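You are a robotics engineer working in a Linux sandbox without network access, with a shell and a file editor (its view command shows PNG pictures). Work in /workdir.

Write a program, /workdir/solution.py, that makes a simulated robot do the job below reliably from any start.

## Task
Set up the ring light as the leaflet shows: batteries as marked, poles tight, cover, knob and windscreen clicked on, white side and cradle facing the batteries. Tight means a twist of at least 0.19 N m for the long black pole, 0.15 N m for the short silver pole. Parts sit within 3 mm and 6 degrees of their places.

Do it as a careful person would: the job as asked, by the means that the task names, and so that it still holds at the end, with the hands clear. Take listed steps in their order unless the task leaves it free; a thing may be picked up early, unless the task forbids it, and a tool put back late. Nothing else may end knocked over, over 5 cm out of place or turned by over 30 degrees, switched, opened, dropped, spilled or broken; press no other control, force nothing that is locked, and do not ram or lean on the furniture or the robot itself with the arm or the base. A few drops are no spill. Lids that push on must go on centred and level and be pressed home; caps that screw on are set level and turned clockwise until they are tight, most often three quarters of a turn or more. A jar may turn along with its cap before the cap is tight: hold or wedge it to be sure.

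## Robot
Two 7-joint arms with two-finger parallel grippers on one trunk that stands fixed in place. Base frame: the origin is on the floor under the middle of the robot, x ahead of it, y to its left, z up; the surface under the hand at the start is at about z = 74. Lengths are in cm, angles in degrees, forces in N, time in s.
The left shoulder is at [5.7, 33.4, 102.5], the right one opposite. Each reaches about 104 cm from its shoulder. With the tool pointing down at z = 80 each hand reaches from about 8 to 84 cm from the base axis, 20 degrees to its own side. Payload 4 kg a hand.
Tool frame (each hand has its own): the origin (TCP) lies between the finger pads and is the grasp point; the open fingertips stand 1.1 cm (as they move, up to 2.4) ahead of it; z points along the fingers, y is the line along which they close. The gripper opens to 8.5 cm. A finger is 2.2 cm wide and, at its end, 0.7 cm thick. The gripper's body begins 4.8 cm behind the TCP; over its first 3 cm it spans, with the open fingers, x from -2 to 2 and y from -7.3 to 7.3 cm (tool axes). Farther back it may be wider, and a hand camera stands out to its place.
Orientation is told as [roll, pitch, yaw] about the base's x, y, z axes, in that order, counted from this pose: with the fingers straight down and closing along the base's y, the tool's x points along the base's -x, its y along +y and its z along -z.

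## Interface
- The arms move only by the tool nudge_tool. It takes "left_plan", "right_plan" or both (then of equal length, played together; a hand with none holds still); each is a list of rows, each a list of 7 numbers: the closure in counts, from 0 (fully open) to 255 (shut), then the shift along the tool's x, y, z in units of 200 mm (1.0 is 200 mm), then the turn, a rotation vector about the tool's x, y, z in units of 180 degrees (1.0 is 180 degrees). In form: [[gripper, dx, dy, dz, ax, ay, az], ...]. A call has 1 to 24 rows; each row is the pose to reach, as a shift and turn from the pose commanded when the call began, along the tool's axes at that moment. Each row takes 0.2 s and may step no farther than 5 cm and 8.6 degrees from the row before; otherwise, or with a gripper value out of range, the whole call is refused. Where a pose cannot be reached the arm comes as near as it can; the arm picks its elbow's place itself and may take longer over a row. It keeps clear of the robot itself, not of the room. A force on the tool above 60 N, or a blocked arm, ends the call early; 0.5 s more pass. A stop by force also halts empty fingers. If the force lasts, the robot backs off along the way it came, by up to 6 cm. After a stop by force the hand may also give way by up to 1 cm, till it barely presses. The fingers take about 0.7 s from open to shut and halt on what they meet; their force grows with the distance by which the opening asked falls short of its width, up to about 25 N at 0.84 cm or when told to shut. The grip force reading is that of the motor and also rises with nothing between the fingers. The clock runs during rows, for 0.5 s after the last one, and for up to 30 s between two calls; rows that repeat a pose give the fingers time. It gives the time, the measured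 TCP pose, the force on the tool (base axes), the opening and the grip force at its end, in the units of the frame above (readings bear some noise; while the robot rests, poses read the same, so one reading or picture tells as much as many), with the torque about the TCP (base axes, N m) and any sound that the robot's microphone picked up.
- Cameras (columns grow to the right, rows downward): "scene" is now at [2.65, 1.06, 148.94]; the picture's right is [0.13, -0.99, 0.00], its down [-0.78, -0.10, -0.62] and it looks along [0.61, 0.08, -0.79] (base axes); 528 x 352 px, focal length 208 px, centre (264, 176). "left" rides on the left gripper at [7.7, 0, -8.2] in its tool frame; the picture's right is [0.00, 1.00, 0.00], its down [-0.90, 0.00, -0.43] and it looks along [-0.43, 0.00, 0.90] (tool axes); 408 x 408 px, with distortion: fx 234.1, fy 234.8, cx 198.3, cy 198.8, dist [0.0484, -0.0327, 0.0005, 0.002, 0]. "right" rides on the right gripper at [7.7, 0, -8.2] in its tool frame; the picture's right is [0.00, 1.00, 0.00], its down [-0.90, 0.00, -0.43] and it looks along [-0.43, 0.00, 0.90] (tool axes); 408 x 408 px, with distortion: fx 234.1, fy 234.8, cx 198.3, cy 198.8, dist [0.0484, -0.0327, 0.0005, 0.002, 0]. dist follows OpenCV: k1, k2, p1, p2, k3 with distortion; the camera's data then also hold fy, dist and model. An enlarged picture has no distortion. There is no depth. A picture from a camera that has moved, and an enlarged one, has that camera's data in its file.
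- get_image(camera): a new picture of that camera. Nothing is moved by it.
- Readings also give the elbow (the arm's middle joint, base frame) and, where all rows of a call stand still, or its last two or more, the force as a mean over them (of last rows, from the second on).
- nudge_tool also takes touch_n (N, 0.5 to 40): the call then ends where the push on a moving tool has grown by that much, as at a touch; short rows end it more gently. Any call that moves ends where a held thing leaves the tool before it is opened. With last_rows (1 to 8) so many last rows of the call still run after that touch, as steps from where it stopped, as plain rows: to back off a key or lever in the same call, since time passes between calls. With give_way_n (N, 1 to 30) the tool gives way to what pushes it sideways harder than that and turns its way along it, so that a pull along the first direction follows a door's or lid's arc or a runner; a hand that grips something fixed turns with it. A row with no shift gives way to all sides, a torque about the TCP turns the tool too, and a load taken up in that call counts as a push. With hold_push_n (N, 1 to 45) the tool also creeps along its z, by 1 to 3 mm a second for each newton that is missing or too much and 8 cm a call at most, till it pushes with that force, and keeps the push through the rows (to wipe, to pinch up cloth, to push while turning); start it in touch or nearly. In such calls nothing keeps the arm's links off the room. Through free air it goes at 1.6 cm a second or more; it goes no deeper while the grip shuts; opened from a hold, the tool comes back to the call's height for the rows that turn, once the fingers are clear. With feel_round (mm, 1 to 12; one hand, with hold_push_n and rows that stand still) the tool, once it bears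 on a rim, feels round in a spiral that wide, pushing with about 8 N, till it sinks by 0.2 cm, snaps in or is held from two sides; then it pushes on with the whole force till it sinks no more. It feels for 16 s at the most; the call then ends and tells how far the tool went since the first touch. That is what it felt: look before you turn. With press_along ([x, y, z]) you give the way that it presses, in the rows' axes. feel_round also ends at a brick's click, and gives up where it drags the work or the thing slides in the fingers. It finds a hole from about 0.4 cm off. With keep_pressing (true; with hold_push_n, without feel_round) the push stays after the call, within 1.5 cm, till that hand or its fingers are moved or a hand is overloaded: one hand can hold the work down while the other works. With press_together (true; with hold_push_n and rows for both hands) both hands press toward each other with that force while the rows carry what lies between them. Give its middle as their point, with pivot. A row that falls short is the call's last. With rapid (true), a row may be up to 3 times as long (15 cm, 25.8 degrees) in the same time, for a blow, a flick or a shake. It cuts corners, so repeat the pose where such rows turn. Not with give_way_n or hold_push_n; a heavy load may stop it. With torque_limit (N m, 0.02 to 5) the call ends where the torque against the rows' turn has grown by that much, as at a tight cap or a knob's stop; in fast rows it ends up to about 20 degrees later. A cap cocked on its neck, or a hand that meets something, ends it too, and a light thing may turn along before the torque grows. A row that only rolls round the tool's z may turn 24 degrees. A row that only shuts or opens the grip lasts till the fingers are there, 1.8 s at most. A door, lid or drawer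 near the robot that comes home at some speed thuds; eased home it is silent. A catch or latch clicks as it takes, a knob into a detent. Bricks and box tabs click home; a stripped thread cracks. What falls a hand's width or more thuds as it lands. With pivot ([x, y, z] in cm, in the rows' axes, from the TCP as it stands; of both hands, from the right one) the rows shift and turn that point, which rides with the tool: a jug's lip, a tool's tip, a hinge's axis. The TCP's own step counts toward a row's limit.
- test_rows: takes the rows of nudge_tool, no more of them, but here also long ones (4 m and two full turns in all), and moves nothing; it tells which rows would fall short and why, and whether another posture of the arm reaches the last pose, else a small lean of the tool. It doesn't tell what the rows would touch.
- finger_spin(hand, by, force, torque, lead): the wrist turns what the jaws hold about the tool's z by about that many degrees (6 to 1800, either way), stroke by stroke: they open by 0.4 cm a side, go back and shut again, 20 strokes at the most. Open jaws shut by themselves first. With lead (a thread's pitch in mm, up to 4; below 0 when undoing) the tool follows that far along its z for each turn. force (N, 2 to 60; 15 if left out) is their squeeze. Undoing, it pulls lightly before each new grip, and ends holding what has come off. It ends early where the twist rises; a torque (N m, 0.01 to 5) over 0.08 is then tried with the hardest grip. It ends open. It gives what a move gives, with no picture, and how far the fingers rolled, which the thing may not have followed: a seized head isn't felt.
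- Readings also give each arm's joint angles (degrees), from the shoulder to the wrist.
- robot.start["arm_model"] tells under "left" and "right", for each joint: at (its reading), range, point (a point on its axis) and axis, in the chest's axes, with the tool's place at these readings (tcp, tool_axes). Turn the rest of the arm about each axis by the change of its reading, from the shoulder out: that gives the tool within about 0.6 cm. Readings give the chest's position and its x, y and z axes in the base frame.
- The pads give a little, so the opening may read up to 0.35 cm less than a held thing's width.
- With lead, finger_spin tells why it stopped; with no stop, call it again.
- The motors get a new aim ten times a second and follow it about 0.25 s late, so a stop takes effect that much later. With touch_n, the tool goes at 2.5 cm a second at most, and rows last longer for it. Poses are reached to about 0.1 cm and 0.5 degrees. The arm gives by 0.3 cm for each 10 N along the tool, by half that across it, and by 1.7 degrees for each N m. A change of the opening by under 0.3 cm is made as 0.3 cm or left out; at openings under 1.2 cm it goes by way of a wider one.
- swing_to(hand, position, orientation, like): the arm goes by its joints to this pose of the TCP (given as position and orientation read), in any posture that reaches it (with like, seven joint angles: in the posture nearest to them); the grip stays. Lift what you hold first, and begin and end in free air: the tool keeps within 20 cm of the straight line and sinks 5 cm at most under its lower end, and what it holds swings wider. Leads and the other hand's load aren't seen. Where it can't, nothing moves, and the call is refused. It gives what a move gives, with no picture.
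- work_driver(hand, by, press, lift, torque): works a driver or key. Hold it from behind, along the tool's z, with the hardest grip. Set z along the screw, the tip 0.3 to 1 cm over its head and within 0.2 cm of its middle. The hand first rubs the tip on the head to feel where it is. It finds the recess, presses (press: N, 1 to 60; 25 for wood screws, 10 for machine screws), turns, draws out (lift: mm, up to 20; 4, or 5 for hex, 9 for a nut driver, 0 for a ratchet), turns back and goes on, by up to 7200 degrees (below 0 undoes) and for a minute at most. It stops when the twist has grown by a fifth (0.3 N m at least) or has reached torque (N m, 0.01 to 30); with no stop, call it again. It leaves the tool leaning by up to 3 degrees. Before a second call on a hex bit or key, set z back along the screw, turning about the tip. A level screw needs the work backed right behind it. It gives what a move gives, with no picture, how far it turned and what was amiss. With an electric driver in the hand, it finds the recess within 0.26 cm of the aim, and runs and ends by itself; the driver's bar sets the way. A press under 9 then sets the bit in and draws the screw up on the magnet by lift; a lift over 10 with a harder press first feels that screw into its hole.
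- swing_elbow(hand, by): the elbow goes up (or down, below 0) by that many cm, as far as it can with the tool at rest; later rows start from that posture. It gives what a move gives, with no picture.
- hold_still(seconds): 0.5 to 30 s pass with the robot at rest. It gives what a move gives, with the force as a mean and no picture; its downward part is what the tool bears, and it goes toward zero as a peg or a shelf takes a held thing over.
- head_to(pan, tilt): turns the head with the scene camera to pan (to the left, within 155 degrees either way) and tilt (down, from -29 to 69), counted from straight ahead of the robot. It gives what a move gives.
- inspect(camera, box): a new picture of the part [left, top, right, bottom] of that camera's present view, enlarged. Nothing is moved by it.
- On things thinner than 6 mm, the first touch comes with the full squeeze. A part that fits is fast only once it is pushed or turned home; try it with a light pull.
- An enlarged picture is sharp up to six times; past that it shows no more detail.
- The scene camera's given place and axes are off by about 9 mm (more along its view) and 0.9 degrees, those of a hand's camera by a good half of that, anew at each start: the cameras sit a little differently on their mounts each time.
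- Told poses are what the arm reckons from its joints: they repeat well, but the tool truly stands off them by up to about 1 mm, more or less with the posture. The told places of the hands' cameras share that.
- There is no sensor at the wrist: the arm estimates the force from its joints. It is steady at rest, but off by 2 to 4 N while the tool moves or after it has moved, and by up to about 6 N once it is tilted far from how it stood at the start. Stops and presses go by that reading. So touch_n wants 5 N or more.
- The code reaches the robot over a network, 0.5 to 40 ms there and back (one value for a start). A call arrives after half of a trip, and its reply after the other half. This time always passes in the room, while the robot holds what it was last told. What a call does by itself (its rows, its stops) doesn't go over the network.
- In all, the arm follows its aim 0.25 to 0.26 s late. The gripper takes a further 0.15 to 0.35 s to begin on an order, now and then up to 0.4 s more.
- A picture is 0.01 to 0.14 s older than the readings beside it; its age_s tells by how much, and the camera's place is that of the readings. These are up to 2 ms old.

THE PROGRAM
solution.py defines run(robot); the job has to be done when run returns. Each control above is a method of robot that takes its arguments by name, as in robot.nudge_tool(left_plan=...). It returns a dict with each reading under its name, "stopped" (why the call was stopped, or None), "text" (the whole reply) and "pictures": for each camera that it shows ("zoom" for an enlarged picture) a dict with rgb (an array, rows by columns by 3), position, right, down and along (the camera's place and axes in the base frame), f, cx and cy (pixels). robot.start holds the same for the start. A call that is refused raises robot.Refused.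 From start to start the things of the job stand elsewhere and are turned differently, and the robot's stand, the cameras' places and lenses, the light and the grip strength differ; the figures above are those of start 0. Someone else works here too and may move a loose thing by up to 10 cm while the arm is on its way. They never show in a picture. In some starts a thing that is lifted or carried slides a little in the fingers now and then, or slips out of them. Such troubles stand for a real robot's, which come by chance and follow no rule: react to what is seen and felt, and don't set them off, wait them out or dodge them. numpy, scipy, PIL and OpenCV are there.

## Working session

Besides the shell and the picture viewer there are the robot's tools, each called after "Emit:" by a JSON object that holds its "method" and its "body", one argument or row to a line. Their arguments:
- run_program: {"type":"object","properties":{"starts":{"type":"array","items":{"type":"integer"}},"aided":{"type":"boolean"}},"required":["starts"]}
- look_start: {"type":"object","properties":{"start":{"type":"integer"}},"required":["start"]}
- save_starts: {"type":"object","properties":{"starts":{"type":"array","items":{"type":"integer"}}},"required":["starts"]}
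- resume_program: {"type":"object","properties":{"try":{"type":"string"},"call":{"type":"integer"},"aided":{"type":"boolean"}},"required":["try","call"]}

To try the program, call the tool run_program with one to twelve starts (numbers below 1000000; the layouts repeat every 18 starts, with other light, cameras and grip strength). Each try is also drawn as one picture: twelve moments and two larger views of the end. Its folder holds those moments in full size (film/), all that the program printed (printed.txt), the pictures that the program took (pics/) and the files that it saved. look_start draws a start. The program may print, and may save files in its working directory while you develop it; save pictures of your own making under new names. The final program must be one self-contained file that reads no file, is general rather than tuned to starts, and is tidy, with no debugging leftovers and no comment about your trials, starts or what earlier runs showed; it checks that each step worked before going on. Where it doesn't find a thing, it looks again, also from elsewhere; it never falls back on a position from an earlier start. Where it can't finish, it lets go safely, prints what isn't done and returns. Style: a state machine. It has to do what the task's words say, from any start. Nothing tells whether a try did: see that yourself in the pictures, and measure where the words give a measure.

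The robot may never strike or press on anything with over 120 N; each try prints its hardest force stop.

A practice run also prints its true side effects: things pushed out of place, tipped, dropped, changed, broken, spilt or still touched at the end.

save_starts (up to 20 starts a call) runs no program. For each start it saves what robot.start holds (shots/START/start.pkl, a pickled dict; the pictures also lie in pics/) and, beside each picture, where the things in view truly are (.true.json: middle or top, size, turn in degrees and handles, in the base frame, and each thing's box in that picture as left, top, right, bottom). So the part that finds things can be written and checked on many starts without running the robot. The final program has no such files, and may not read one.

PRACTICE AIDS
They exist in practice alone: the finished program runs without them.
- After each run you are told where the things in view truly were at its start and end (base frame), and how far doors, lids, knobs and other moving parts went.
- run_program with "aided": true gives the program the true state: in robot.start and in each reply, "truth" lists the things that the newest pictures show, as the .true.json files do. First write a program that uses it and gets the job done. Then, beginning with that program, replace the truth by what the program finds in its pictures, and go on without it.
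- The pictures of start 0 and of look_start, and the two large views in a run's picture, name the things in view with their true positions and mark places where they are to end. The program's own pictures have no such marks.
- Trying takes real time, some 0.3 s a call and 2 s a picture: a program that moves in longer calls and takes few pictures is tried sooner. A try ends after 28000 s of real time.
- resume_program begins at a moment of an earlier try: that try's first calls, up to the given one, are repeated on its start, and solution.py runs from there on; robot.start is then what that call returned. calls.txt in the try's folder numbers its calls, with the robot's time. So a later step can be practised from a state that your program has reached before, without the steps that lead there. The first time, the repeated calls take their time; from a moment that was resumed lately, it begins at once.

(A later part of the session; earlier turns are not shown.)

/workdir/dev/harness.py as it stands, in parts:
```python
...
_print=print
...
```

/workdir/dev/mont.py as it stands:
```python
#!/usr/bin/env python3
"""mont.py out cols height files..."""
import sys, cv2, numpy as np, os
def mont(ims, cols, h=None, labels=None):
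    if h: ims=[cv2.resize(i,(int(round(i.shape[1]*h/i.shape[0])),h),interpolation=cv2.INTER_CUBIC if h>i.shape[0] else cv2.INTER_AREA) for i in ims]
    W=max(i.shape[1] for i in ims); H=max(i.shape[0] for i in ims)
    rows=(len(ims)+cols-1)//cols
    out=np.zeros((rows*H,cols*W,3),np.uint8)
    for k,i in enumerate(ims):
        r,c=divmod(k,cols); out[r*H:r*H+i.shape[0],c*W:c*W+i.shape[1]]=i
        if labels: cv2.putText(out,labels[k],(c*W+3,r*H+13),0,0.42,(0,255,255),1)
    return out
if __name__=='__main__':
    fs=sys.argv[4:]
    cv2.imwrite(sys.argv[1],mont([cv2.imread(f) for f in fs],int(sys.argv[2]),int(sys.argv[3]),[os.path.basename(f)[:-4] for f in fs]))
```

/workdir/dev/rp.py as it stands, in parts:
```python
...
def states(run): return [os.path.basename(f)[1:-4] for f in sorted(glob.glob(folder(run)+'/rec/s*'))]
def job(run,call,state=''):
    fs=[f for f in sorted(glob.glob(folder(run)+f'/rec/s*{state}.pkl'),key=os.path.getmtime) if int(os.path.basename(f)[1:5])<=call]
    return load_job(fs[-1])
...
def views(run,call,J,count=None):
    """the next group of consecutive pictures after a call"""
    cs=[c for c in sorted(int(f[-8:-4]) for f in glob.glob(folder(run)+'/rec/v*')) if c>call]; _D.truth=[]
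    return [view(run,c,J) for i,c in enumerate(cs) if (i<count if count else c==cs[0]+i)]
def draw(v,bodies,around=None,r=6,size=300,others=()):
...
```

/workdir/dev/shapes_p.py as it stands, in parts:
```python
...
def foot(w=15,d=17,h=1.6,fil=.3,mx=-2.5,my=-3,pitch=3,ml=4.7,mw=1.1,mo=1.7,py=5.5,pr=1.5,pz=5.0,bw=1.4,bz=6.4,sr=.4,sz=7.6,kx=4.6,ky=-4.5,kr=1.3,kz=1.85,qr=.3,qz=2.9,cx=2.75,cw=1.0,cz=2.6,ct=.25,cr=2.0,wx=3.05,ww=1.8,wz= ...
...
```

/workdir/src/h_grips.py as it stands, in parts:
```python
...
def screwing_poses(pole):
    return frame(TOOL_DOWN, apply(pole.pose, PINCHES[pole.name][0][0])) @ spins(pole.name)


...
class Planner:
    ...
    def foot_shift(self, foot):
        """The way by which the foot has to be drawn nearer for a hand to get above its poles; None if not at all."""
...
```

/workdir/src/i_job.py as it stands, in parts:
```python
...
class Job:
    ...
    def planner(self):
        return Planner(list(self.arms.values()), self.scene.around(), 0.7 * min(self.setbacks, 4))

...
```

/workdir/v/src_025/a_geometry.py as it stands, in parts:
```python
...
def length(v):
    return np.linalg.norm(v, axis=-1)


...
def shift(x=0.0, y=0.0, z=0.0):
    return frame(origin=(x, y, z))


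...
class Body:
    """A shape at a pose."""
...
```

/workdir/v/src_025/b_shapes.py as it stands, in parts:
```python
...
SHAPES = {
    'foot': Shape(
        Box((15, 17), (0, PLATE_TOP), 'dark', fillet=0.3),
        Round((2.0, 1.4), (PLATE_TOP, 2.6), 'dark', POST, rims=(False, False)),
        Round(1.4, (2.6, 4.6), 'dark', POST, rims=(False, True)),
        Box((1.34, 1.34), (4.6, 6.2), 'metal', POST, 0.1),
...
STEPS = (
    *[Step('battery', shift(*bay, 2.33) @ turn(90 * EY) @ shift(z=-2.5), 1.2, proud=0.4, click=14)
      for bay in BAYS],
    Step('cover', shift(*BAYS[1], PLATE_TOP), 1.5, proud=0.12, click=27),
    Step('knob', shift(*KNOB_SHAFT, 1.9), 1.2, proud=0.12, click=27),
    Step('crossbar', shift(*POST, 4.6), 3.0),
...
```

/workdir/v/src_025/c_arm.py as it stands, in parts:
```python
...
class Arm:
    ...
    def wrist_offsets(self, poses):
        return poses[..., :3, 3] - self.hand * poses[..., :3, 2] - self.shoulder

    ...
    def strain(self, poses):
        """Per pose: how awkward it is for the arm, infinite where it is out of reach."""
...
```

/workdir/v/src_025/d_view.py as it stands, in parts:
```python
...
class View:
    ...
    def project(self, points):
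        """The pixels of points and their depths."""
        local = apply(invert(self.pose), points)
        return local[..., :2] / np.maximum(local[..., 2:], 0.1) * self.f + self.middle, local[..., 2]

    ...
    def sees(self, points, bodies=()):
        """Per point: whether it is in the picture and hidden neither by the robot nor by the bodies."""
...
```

Emit:
{"method": "run_program", "body": {
  "starts": [34,35,24,31,20,33],
  "aided": true
}}

```text
start 34: the program ran to its end; ended at 930 s after 605 calls; force stops 0; side effects: none; picture: runs/026_start34/film.png
truly, at the start (base frame, cm): ring light foot middle [68.5, -3.0, 77.8], turned -90.0 degrees; crossbar middle [71.4, 21.3, 76.3], turned -94.0 degrees; small light ring middle [72.8, -31.9, 84.4], turned -91.0 degrees; phone cradle middle [60.9, -36.2, 79.6], turned -91.0 degrees; microphone middle [81.2, -33.1, 75.1], turned -83.0 degrees; battery middle [77.9, 23.1, 74.7], turned -112.0 degrees; battery middle [63.8, 42.0, 74.7], turned -14.0 degrees; battery middle [65.0, 22.2, 75.8], turned 119.0 degrees; battery cover middle [62.9, 14.0, 76.7], turned 99.0 degrees; dimmer knob middle [55.4, 27.1, 76.0], turned -111.0 degrees; long black pole middle [61.9, -21.9, 79.3], turned -100.0 degrees; short silver pole middle [53.3, -12.5, 75.3], turned -136.0 degrees; foam windscreen middle [69.4, -12.4, 75.7], turned 172.0 degrees; battery parts board middle [64.9, 21.8, 74.9], turned -94.0 degrees; ring parts board middle [66.3, -28.8, 75.5], turned -91.0 degrees
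truly, at the end (base frame, cm): ring light foot middle [64.4, -2.9, 77.8], turned -90.0 degrees; crossbar middle [69.9, -3.0, 79.8], turned -91.0 degrees; small light ring middle [72.5, -32.8, 84.4], turned -92.0 degrees; phone cradle middle [60.5, -36.7, 79.6], turned -93.0 degrees; microphone middle [81.2, -33.1, 75.1], turned -83.0 degrees; battery middle [77.9, 23.1, 74.7], turned -112.0 degrees; battery middle [63.8, 42.0, 74.7], turned -14.0 degrees; battery middle [65.0, 22.2, 75.8], turned 119.0 degrees; battery cover middle [62.9, 14.0, 76.7], turned 99.0 degrees; dimmer knob middle [55.4, 27.1, 76.0], turned -111.0 degrees; long black pole middle [69.9, -3.0, 84.4], turned -103.0 degrees; short silver pole middle [69.9, -3.0, 91.1], turned 112.0 degrees; foam windscreen middle [67.3, -21.0, 76.8], turned -89.0 degrees; ring parts board middle [66.1, -29.5, 75.5], turned -93.0 degrees
halted 2

start 35: the program ran to its end; ended at 508 s after 300 calls; force stops 0; side effects: light foot is still touched; light crossbar is still touched; picture: runs/026_start35/film.png
truly, at the start (base frame, cm): ring light foot middle [68.5, 7.0, 77.8], turned -90.0 degrees; crossbar middle [72.9, 33.3, 76.3], turned -80.0 degrees; small light ring middle [73.2, -23.0, 84.4], turned -96.0 degrees; phone cradle middle [60.9, -26.2, 79.6], turned -96.0 degrees; microphone middle [68.9, -16.7, 79.3], turned 72.0 degrees; battery middle [60.4, 49.0, 74.7], turned -34.0 degrees; battery middle [78.0, 44.4, 74.7], turned -77.0 degrees; battery middle [66.2, 34.4, 75.8], turned 96.0 degrees; battery cover middle [59.3, 24.6, 76.7], turned -67.0 degrees; dimmer knob middle [54.5, 32.5, 75.2], turned -75.0 degrees; long black pole middle [83.3, -24.4, 75.3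], turned -100.0 degrees; short silver pole middle [80.4, -27.9, 75.3], turned -90.0 degrees; foam windscreen middle [66.9, -22.7, 77.0], turned 86.0 degrees; ring parts board middle [67.0, -19.3, 75.5], turned -96.0 degrees; battery parts board middle [66.5, 32.2, 74.9], turned -80.0 degrees
truly, at the end (base frame, cm): ring light foot middle [62.9, 6.9, 77.8], turned -91.0 degrees; crossbar middle [70.7, 7.6, 83.4], turned -88.0 degrees; small light ring middle [73.2, -23.0, 84.4], turned -96.0 degrees; phone cradle middle [60.9, -26.2, 79.6], turned -96.0 degrees; microphone middle [68.9, -16.7, 79.3], turned 72.0 degrees; battery middle [60.4, 49.0, 74.7], turned -34.0 degrees; battery middle [78.0, 44.4, 74.7], turned -77.0 degrees; battery middle [66.2, 34.4, 75.8], turned 96.0 degrees; battery cover middle [59.3, 24.6, 76.7], turned -67.0 degrees; dimmer knob middle [54.5, 32.5, 75.2], turned -75.0 degrees; long black pole middle [83.3, -24.4, 75.3], turned -100.0 degrees; short silver pole middle [80.4, -27.9, 75.3], turned -90.0 degrees; foam windscreen middle [66.9, -22.7, 77.0], turned 86.0 degrees; ring parts board middle [67.0, -19.3, 75.5], turned -96.0 degrees; battery parts board middle [66.5, 32.2, 74.9], turned -80.0 degrees; A-marked shoe rack shelf middle [96.5, 15.5, 75.9], turned 5.0 degrees
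halted 0

start 24: the program ran to its end; ended at 1122 s after 695 calls; force stops 0; side effects: none; picture: runs/026_start24/film.png
truly, at the start (base frame, cm): ring light foot middle [67.2, 12.4, 77.8], turned -74.0 degrees; crossbar middle [74.0, 36.7, 76.3], turned -92.0 degrees; small light ring middle [70.9, -15.2, 84.4], turned -89.0 degrees; phone cradle middle [59.2, -19.9, 79.6], turned -89.0 degrees; microphone middle [55.0, -20.2, 79.3], turned 20.0 degrees; battery middle [56.3, 50.8, 74.7], turned -103.0 degrees; battery middle [67.9, 35.8, 75.8], turned 104.0 degrees; battery middle [60.4, 56.1, 74.7], turned -145.0 degrees; battery cover middle [59.1, 29.7, 76.7], turned 26.0 degrees; dimmer knob middle [56.0, 39.7, 75.4], turned 69.0 degrees; long black pole middle [67.0, -15.3, 79.3], turned -1.0 degrees; short silver pole middle [78.9, -20.4, 75.3], turned 106.0 degrees; foam windscreen middle [65.4, -8.5, 77.0], turned -82.0 degrees; ring parts board middle [64.4, -12.3, 75.5], turned -89.0 degrees; battery parts board middle [67.5, 36.9, 74.9], turned -92.0 degrees
truly, at the end (base frame, cm): ring light foot middle [67.3, 12.5, 77.8], turned -73.0 degrees; crossbar middle [72.6, 14.1, 79.8], turned 106.0 degrees; small light ring middle [72.6, 14.1, 101.5], turned -73.0 degrees; phone cradle middle [69.3, 24.1, 83.5], turned -73.0 degrees; microphone middle [75.5, 4.0, 83.2], turned 15.0 degrees; battery middle [56.3, 50.8, 74.7], turned -103.0 degrees; battery middle [67.9, 35.8, 75.8], turned 104.0 degrees; battery middle [60.4, 56.1, 74.7], turned -145.0 degrees; battery cover middle [59.1, 29.7, 76.7], turned 26.0 degrees; dimmer knob middle [56.0, 39.7, 75.4], turned 69.0 degrees; long black pole middle [72.6,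 14.1, 84.4], turned -112.0 degrees; short silver pole middle [72.6, 14.1, 90.7], turned 52.0 degrees; foam windscreen middle [75.5, 4.0, 87.1], turned -168.0 degrees; ring parts board middle [64.3, -12.3, 75.5], turned -89.0 degrees
The ring light is set up.

start 31: the program ran to its end; ended at 715 s after 484 calls; force stops 0; side effects: light pole low on the floor; picture: runs/026_start31/film.png
truly, at the start (base frame, cm): ring light foot middle [68.5, -3.0, 77.8], turned -90.0 degrees; crossbar middle [74.8, 21.1, 76.3], turned -83.0 degrees; small light ring middle [74.0, -29.3, 84.4], turned -83.0 degrees; phone cradle middle [62.8, -35.1, 79.6], turned -83.0 degrees; microphone middle [69.5, -18.8, 79.3], turned -26.0 degrees; battery middle [55.1, 30.9, 75.3], turned 154.0 degrees; battery middle [57.8, 22.0, 75.8], turned 115.0 degrees; battery middle [68.8, 22.8, 75.8], turned -94.0 degrees; battery cover middle [59.7, 13.3, 76.7], turned 70.0 degrees; dimmer knob middle [62.7, 34.1, 74.9], turned 108.0 degrees; long black pole middle [57.1, -45.5, 75.2], turned -18.0 degrees; short silver pole middle [72.3, -14.0, 78.6], turned -118.0 degrees; foam windscreen middle [53.7, -17.0, 76.4], turned -91.0 degrees; ring parts board middle [67.2, -27.0, 75.5], turned -83.0 degrees; battery parts board middle [68.4, 20.3, 74.9], turned -83.0 degrees
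truly, at the end (base frame, cm): ring light foot middle [59.2, -3.9, 77.8], turned -95.0 degrees; crossbar middle [64.7, -4.3, 79.8], turned -95.0 degrees; small light ring middle [74.0, -29.3, 84.4], turned -83.0 degrees; phone cradle middle [62.8, -35.1, 79.6], turned -83.0 degrees; microphone middle [69.5, -18.8, 79.3], turned -26.0 degrees; battery middle [55.1, 30.9, 75.3], turned 154.0 degrees; battery middle [57.8, 22.0, 75.8], turned 115.0 degrees; battery middle [68.8, 22.8, 75.8], turned -94.0 degrees; battery cover middle [59.7, 13.3, 76.7], turned 70.0 degrees; dimmer knob middle [62.7, 34.1, 74.9], turned 108.0 degrees; short silver pole middle [68.8, 11.1, 78.6], turned -148.0 degrees; foam windscreen middle [53.7, -17.0, 76.4], turned -91.0 degrees
halted 1

start 20: the program ran to its end; ended at 1198 s after 661 calls; force stops 0; side effects: none; picture: runs/026_start20/film.png
truly, at the start (base frame, cm): ring light foot middle [58.5, 7.0, 77.8], turned -90.0 degrees; crossbar middle [60.4, 32.3, 76.3], turned -87.0 degrees; small light ring middle [63.0, -23.9, 84.4], turned -93.0 degrees; phone cradle middle [51.1, -27.9, 79.6], turned -93.0 degrees; microphone middle [58.8, -8.0, 79.3], turned 39.0 degrees; battery middle [69.0, 27.8, 74.7], turned -82.0 degrees; battery middle [54.6, 44.2, 75.8], turned -91.0 degrees; battery middle [47.2, 34.7, 76.2], turned 3.0 degrees; battery cover middle [49.8, 26.7, 76.7], turned -131.0 degrees; dimmer knob middle [54.4, 16.8, 75.2], turned 16.0 degrees; long black pole middle [73.9, -19.6, 75.3], turned 84.0 degrees; short silver pole middle [46.6, -24.6, 78.6], turned -5.0 degrees; foam windscreen middle [49.9, -7.8, 77.0], turned 162.0 degrees; ring parts board middle [56.7, -20.6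, 75.5], turned -93.0 degrees; battery parts board middle [53.9, 31.9, 74.9], turned -87.0 degrees
truly, at the end (base frame, cm): ring light foot middle [58.5, 7.0, 77.8], turned -90.0 degrees; crossbar middle [64.0, 7.0, 79.8], turned -90.0 degrees; small light ring middle [64.0, 7.0, 101.5], turned -90.0 degrees; phone cradle middle [63.7, 17.5, 83.5], turned -90.0 degrees; microphone middle [64.1, -3.6, 83.2], turned 90.0 degrees; battery middle [69.0, 27.8, 74.7], turned -82.0 degrees; battery middle [54.6, 44.2, 75.8], turned -91.0 degrees; battery middle [47.2, 34.7, 76.2], turned 3.0 degrees; battery cover middle [49.8, 26.7, 76.7], turned -131.0 degrees; dimmer knob middle [54.4, 16.8, 75.2], turned 16.0 degrees; long black pole middle [64.0, 7.0, 84.4], turned -84.0 degrees; short silver pole middle [64.0, 7.0, 90.7], turned -7.0 degrees; foam windscreen middle [64.1, -3.6, 87.1], turned 179.0 degrees; ring parts board middle [56.7, -20.6, 75.5], turned -93.0 degrees; battery parts board middle [53.9, 31.9, 74.9], turned -87.0 degrees
The ring light is set up.

start 33: the program ran to its end; ended at 1134 s after 620 calls; force stops 0; side effects: none; picture: runs/026_start33/film.png
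truly, at the start (base frame, cm): ring light foot middle [58.5, 7.0, 77.8], turned -90.0 degrees; crossbar middle [62.9, 40.6, 76.3], turned 86.0 degrees; small light ring middle [65.4, -18.5, 84.4], turned -83.0 degrees; phone cradle middle [54.2, -24.4, 79.6], turned -83.0 degrees; microphone middle [53.7, -7.3, 79.3], turned 10.0 degrees; battery middle [61.6, 20.7, 75.8], turned 113.0 degrees; battery middle [50.2, 47.4, 74.7], turned -130.0 degrees; battery middle [47.4, 49.1, 74.7], turned 8.0 degrees; battery cover middle [52.9, 23.0, 76.7], turned -9.0 degrees; dimmer knob middle [44.1, 18.9, 75.4], turned -93.0 degrees; long black pole middle [60.5, -34.5, 75.3], turned 16.0 degrees; short silver pole middle [58.6, -24.3, 78.6], turned -10.0 degrees; foam windscreen middle [44.5, -19.6, 75.7], turned 107.0 degrees; battery parts board middle [56.0, 31.3, 74.9], turned -91.0 degrees; ring parts board middle [58.6, -16.3, 75.5], turned -83.0 degrees; side panel tube middle [71.2, 57.7, 74.5], turned -85.0 degrees
truly, at the end (base frame, cm): ring light foot middle [58.5, 7.0, 77.8], turned -90.0 degrees; crossbar middle [64.0, 7.0, 79.8], turned -90.0 degrees; small light ring middle [65.4, 15.9, 81.9], turned -37.0 degrees; phone cradle middle [63.8, 17.3, 83.5], turned -90.0 degrees; microphone middle [58.9, -1.7, 75.1], turned 90.0 degrees; battery middle [57.6, 18.9, 75.8], turned 112.0 degrees; battery middle [50.2, 47.4, 74.7], turned -130.0 degrees; battery middle [47.4, 49.1, 74.7], turned 8.0 degrees; battery cover middle [52.8, 23.0, 76.7], turned -9.0 degrees; dimmer knob middle [44.1, 18.9, 75.4], turned -93.0 degrees; long black pole middle [64.0, 7.0, 84.4], turned 50.0 degrees; short silver pole middle [64.0, 7.0, 90.7], turned -141.0 degrees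; foam windscreen middle [44.5, -19.6, 75.7], turned 107.0 degrees; battery parts board middle [56.0, 31.3, 74.9], turned -91.0 degrees; ring parts board middle [58.6, -16.3, 75.5], turned -83.0 degrees
halted 4
```

```bash
cd /workdir; for d in runs/026_*; do echo "== $d $(tail -1 $d/log.txt)"; grep -n '!!\|shove' $d/log.txt | sed -E 's/stopped in row.*(left the tool).*/SLIP/' | cut -c1-110; done
```

```text
== runs/026_start20 END real 1561
93:!! carry, black pole: TEST DROP [ 76. -24.  89.]
209:!! carry, silver pole: TEST DROP [58. -4. 89.]
302:!! carry, cradle: TEST DROP [59. -2. 92.]
340:!! grip, cradle: the hand has no room at the cradle
523:!! carry, ring: TEST DROP [ 63. -25.  98.]
627:!! The ring light is set up.
== runs/026_start24 END real 1455
51:!! carry, crossbar: TEST DROP [73. 24. 90.]
176:!! carry, silver pole: TEST DROP [60. -8. 97.]
259:!! carry, silver pole: TEST DROP [ 79. -19.  80.]
388:!! carry, cradle: TEST DROP [65.  1. 98.]
546:!! carry, windscreen: TEST DROP [71. -9. 85.]
553:!! align, windscreen: the windscreen is not seen in the hand
670:!! The ring light is set up.
== runs/026_start31 END real 1038
107:!! carry, crossbar: TEST DROP [71.  1. 88.]
234:!! carry, black pole: TEST DROP [ 59. -34.  87.]
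293:!! choose, black pole: not found: black pole
342:!! choose, black pole: not found: black pole
344:!! halted 1
== runs/026_start33 END real 1497
52:!! carry, crossbar: TEST DROP [63. 36. 82.]
181:!! carry, silver pole: TEST DROP [ 59. -26.  85.]
278:!! carry, cradle: TEST DROP [ 54. -19.  99.]
392:!! carry, microphone: TEST DROP [63. -4. 89.]
434:!! carry, microphone: TEST DROP [ 59.  21. 101.]
464:!! shove, microphone: neither hand gets at the microphone
484:!! shove, microphone: neither hand gets at the microphone
504:!! shove, microphone: neither hand gets at the microphone
524:!! shove, microphone: neither hand gets at the microphone
526:!! halted 4
== runs/026_start34 END real 1177
80:!! carry, crossbar: TEST DROP [ 69. -14.  81.]
87:!! align, crossbar: the windscreen is not seen in the hand
124:!! grip, crossbar: SLIP
216:!! carry, crossbar: TEST DROP [70.  5. 84.]
293:!! carry, black pole: TEST DROP [ 62. -23.  83.]
378:!! carry, silver pole: TEST DROP [67. -6. 92.]
438:!! screw, silver pole: neither hand gets to the silver pole
461:!! screw, silver pole: neither hand gets to the silver pole
480:!! screw, silver pole: neither hand gets to the silver pole
499:!! screw, silver pole: neither hand gets to the silver pole
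518:!! screw, silver pole: neither hand gets to the silver pole
520:!! halted 2
== runs/026_start35 END real 770
79:!! carry, crossbar: TEST DROP [70.  8. 86.]
148:!! carry, crossbar: SLIP
177:!! carry, crossbar: SLIP
206:!! carry, crossbar: SLIP
244:!! carry, crossbar: SLIP
248:!! carry, crossbar: the arm fell short
250:!! halted 0
```

```bash
cd /workdir && f(){ sed -n $2,$3p runs/026_$1/log.txt | grep -v 'polar\|line up\|review\|^[A-Z]' | cut -c1-${4:-135}; echo; }; f start35 100 148 | grep -v 'nudge r\|nudge l2'; grep -n 'DRAW_NEAR\|adopt foot' runs/026_start3[145]/log.txt | cut -c1-150;  f start34 434 438; cat > dev/see.py <<'E'
"""see.py RUN:CALL:x,y,z:radius ... : the best views of the last survey before a call"""
exec(open('/workdir/dev/rp.py').read())
ims=[]
for a in sys.argv[1:]:
    run,call,at,r=a.split(':'); at=np.array(eval(at),float)
    c=int([s for s in states(run) if 'SURVEY' in s and int(s[:4])<=int(call)][-1][:4]); e=int([s for s in states(run) if int(s[:4])>c][0][:4]); J=job(run,e); vs=views(run,c,J,12)
    vs=sorted([v for v in vs if v.sees(at[None])[0]],key=lambda v:-v.f/v.project(at)[1])
    ims+=[draw(v,J.scene.loose,at,float(r),280,J.scene.found) for v in (vs*4)[:4]]
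cv2.imwrite('/workdir/v/a.png',mont(ims,4))
E
python dev/see.py 026_start35:120:70,7,82:12 026_start33:9999:60,2,77:16 026_start33:480:60,-2,77:10
```

```text
  adopt crossbar [0.36 0.33 0.29 0.26 0.26] [70.49  8.4  79.46] yaw 0.7 tilt 92.2 | err [ 0.29 -0.1  -0.34] yaw -89 tilt 0
      #142 nudge l5 t=245  [ 48.    52.3  103.86] F [ 0.6 -0.3  1. ] w 0.99 0.0   
      #145 nudge l14 t=248  [ 56.76  44.39 103.45] F [ 0.   1.  -0.2] w 0.99 0.0   
      #148 nudge l5 t=250  [ 47.7   27.94 103.65] F [ 1.1 -0.3 -0.5] w 0.99 0.0   
      #151 nudge l12 t=253  [ 43.34  31.12 103.53] F [ 0.1 -0.4  0.4] w 0.99 0.0   
      #154 nudge l14 t=256  [ 42.81  37.28 108.07] F [-0.4 -0.5 -0.2] w 0.99 0.1   
      #155 nudge l13 t=259  [ 42.26  42.73 112.06] F [-1.1 -1.7  2.4] w 0.99 0.0   
  adopt crossbar [0.3  0.28 0.28 0.28 0.27] [70.45  8.45 79.54] yaw 1.3 tilt 81.1 | err [ 0.25 -0.05 -0.26] yaw -89 tilt 0
      #176 nudge l6 t=307  [ 65.01  33.27 104.72] F [ 0.4  0.2 -0.5] w 0.99 0.0   
      #179 nudge l14 t=310  [ 72.42  25.52 104.66] F [-0.5 -0.3  0.5] w 0.99 0.0   
      #182 nudge l5 t=312  [ 64.83   8.99 104.59] F [ 0.8  0.5 -0.4] w 0.99 0.0   
      #185 nudge l14 t=316  [ 60.18  12.12 104.62] F [-0.5 -0.4  0.5] w 0.99 0.0   
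      #188 nudge l14 t=319  [ 51.22  27.46 108.29] F [ 1.3 -0.9  0.8] w 0.99 0.1   
      #189 nudge l14 t=323  [ 42.43  42.66 112.25] F [-0.5  0.2  2.4] w 0.99 0.1   
  adopt crossbar [0.53 0.26 0.26 0.25 0.25] [70.14  8.36 78.89] yaw -89.1 tilt 177.3 | err [-0.06 -0.14 -0.91] yaw -89 tilt 0
  plan crossbar left final=False cost 7.9 w 2.8 tilt 44>45 grip [-1.02  0.    0.13] pick [70.17  9.35 79.98] put [ 60.49 -16.1   87.75]
      #209 nudge l1 t=372  [ 42.42  42.66 112.26] F [0.3 0.1 2.6] w 4.99 0.1   
      #211 nudge l15 t=376  [ 56.92  27.44 100.43] F [-0.6  1.1  1.7] w 4.99 0.0   
      #212 nudge l15 t=380  [70.27 13.4  84.31] F [-0.3  0.4  1.1] w 4.99 0.0   
  adopt crossbar [0.52 0.51 0.47 0.47 0.47] [70.17  8.43 78.91] yaw -89.1 tilt 177.4 | err [-0.03 -0.07 -0.89] yaw -89 tilt 0
  moved 0.08 0.1
      #217 nudge l1 t=390  [70.21  9.38 79.96] F [0.1 1.3 0.9] w 3.07 45.0   
      #218 nudge l4 t=391  [70.21  9.35 81.17] F [  0.    0.2 -14.5] w 3.04 42.3   
      #220 nudge l16 t=394  [68.68  5.   84.97] F [ -1.4  -0.7 -14.7] w 2.99 41.5   stopped in row 10 (left hand): the held thing left 
!! carry, crossbar: stopped in row 10 (left hand): the held thing left the tool; the commanded pose is now the measured one

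runs/026_start31/log.txt:18:  adopt foot [0.48 0.36 0.32 0.31 0.3 ] [68.51 -2.68 77.83] yaw -92.9 tilt 0.1 | err [0.01 0.32 0.03] yaw -90 tilt 0
runs/026_start31/log.txt:36:DRAW_NEAR crossbar call 40 t=59 real 304
runs/026_start31/log.txt:59:  adopt foot [0.76 0.46 0.41 0.31 0.3 ] [64.68 -4.61 77.8 ] yaw -90.6 tilt 0.0 | err [-0.02 -0.01  0.  ] yaw -91 tilt 0
runs/026_start31/log.txt:172:  adopt foot [0.77 0.44 0.41 0.23 0.22] [59.21 -3.92 77.8 ] yaw -94.6 tilt 0.0 | err [ 0.01 -0.02 -0.  ] yaw -95 tilt 0
runs/026_start34/log.txt:18:  adopt foot [0.5  0.38 0.33 0.32 0.32] [68.58 -2.81 77.82] yaw -87.7 tilt 0.0 | err [0.08 0.19 0.02] yaw -90 tilt 0
runs/026_start34/log.txt:36:DRAW_NEAR crossbar call 40 t=59 real 268
runs/026_start34/log.txt:59:  adopt foot [0.78 0.48 0.33 0.3  0.22] [64.37 -3.03 77.78] yaw -90.0 tilt 0.0 | err [ 0.07  0.07 -0.02] yaw -90 tilt 0
runs/026_start35/log.txt:18:  adopt foot [0.47 0.33 0.32 0.31 0.3 ] [68.51  7.   77.75] yaw -87.2 tilt 0.1 | err [ 0.01 -0.   -0.05] yaw -90 tilt 0
runs/026_start35/log.txt:36:DRAW_NEAR crossbar call 40 t=59 real 248
runs/026_start35/log.txt:59:  adopt foot [0.81 0.48 0.43 0.31 0.27] [64.68  8.35 77.77] yaw -89.1 tilt 0.0 | err [-0.02 -0.05 -0.03] yaw -89 tilt 0
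    assembly [64.43 -2.97 77.78] yaw -90.1 tilt 0.3 | err [ 0.03 -0.07 -0.02] yaw -90 tilt 0 [0.66 0.57 0.69] [ 14 217  93] [-1.07]
  seated? 0.75 n182 0.02 0.3 [-0.01 -0.01  0.01] [-0.2 -0.2 -2.1] [69.96 -3.02 91.1 ] yaw -92.1 tilt 0.3 | err [ 0.06 -0.02 -0.  ] yaw 
!! screw, silver pole: neither hand gets to the silver pole
```

View /workdir/v/a.png

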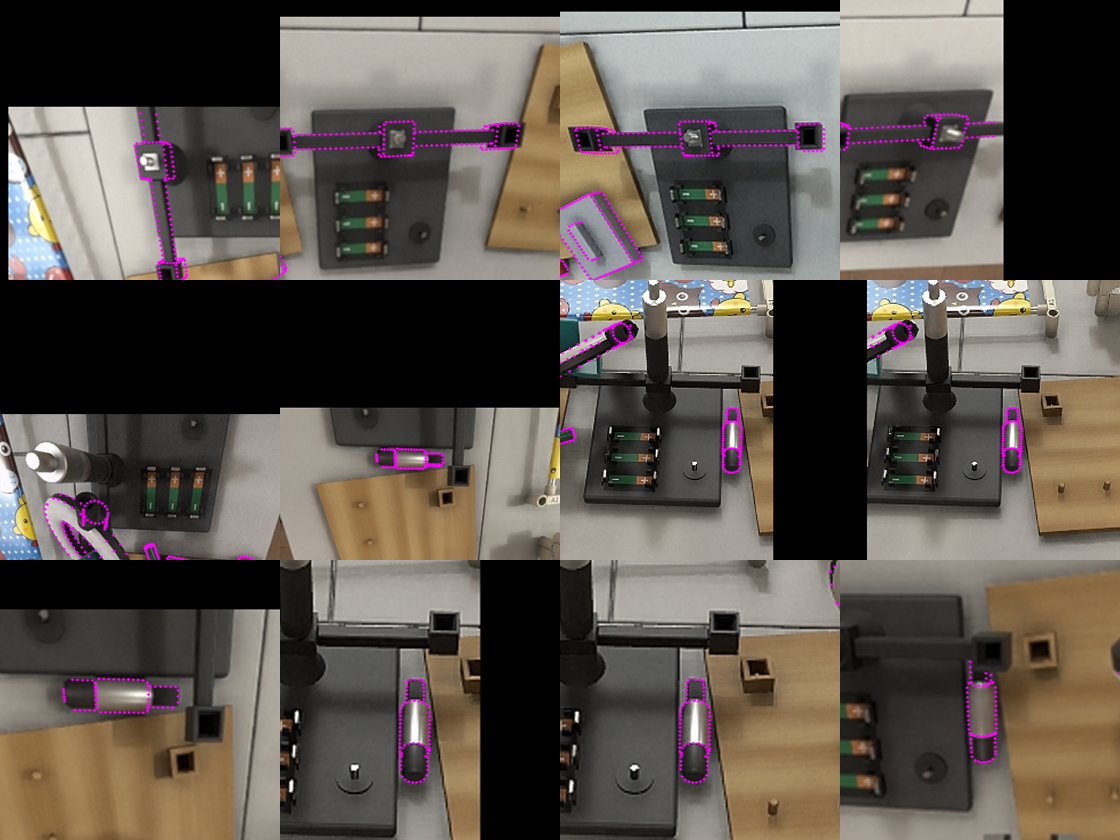

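```bash
cd /workdir && cat > /tmp/a.py <<'E'
exec(open('/workdir/dev/rp.py').read())
for run,call in (('026_start34',40),('026_start34',9999),('026_start31',40),('026_start35',40),('026_start24',40)):
    J=job(run,call); P=J.planner(); top=STEPS[7]; foot=J.scene.foot
    pose=shift(z=.37)@screwing_poses(Body(top.name,SHAPES[top.name],foot.pose@top.seat))
    w=P.foot_shift(foot); w=np.zeros(3) if w is None else w
    _print(run,foot.centre,w,[(round(length(a.wrist_offsets(pose[0]))-a.span,2),round(length(a.wrist_offsets(shift(*w)@pose[0]))-a.span,2),a.wrist_offsets(pose[0]),a.strain(pose).min()) for a in P.arms])
E
python /tmp/a.py; sed -n 205,234p runs/026_start31/log.txt | grep 'plan\|nudge r' | tail -8 | cut -c1-170; grep 'plan' runs/026_start31/log.txt | cut -c1-170;  grep 'plan' runs/026_start33/log.txt | tail -3| cut -c1-170
```

```text
026_start34 [68.57 -3.03 77.8 ] [-5. -0. -0.] [(np.float64(6.62), np.float64(2.38), array([ 68.1 , -36.04,  19.96]), np.float64(inf)), (np.float64(4.06), np.float64(-0.32), array([68.1 , 29.96, 19.96]), np.float64(inf))]
026_start34 [64.41 -2.96 77.79] [-3.9  -2.25 -0.  ] [(np.float64(3.1), np.float64(0.99), array([ 63.93, -36.07,  19.96]), np.float64(inf)), (np.float64(0.39), np.float64(-3.91), array([63.93, 29.93, 19.96]), np.float64(inf))]
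026_start31 [68.54 -3.02 77.79] [-4.23 -1.54 -0.  ] [(np.float64(6.63), np.float64(3.79), array([ 68.11, -36.03,  19.94]), np.float64(inf)), (np.float64(4.07), np.float64(-0.26), array([68.11, 29.97, 19.94]), np.float64(inf))]
026_start35 [68.53  6.95 77.74] [-4.23  1.54 -0.  ] [(np.float64(2.61), np.float64(-1.72), array([ 68.1 , -26.04,  19.92]), np.float64(inf)), (np.float64(8.46), np.float64(5.76), array([68.1 , 39.96, 19.92]), np.float64(inf))]
026_start24 [67.24 12.38 77.79] [0. 0. 0.] [(np.float64(-0.94), np.float64(-0.94), array([ 66.52, -19.1 ,  20.01]), np.float64(0.188848888589945)), (np.float64(10.83), np.float64(10.83), array([66.52, 46.9 , 20.01]), np.float64(inf))]
      #259 nudge r10 t=414  [ 55.75 -49.87  80.48] F [ 1.9 -2.9  0.9] w 4.75 0.1   
      #263 nudge r19 t=419 {'touch_n': 7.0} [ 56.92 -46.08  76.65] F [ 1.5 -3.2 -0.1] w 4.75 0.1   
      #264 nudge r1 t=421  [ 56.92 -46.11  76.68] F [ 1.3 -3.  -0.1] w 2.43 39.0   
      #265 nudge r4 t=422  [ 56.93 -46.07  78.43] F [ 1.5 -3.4 -0.2] w 2.43 39.3   
      #269 nudge r10 t=428  [ 58.95 -33.78  87.45] F [ 0.3 -1.9  0.4] w 2.43 38.8   
      #270 nudge r1 t=429  [ 58.9  -33.78  87.35] F [ 1.2 -1.8  0.7] w 3.59 0.0   
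      #271 nudge r1 t=431  [ 58.9  -33.78  87.35] F [ 1.2 -1.7  0.7] w 0.0 29.5 thud, thud  
      #272 nudge r3 t=432  [ 58.9  -33.78  87.35] F [ 1.2 -1.8  0.8] w 0.0 29.7   
  plan silver pole right final=False cost 5.6 w 2.5 tilt 15>15 grip [-0.1  -0.15  4.58] pick [ 72.23 -14.15  79.74] put [68.59 10.97 79.74]
  plan crossbar left final=True cost 1.1 w 2.8 tilt 15>15 grip [ 0.37 -0.    2.54] pick [74.72 21.49 77.63] put [70.18 -4.29 81.11]
  plan crossbar left final=False cost 8.9 w 1.0 tilt 42>45 grip [-4.06  1.06  0.75] pick [77.57  4.33 76.99] put [75.17 15.5  90.74]
  plan crossbar left final=True cost 2.7 w 2.8 tilt 60>30 grip [-0.72  0.    2.39] pick [74.69 17.51 87.41] put [64.73 -3.62 80.99]
  plan black pole right final=True cost 2.3 w 2.5 tilt 45>45 grip [ 1.33 -0.01  4.83] pick [ 56.9  -46.12  76.59] put [63.91 -3.29 85.01]
  plan cradle right final=True cost 5.2 w 0.4 tilt 30>60 grip [-3.8  -1.89  5.05] pick [ 49.58 -14.05  77.83] put [62.   21.29 84.06]
  plan microphone right final=True cost 0.0 w 2.1 tilt 0>0 grip [-0.    0.    5.93] pick [53.64 -7.35 81.09] put [63.9  -3.53 84.94]
  plan microphone right final=True cost 0.0 w 2.1 tilt 0>0 grip [0.   0.   5.93] pick [53.6  -7.32 81.09] put [63.9  -3.53 84.94]
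```

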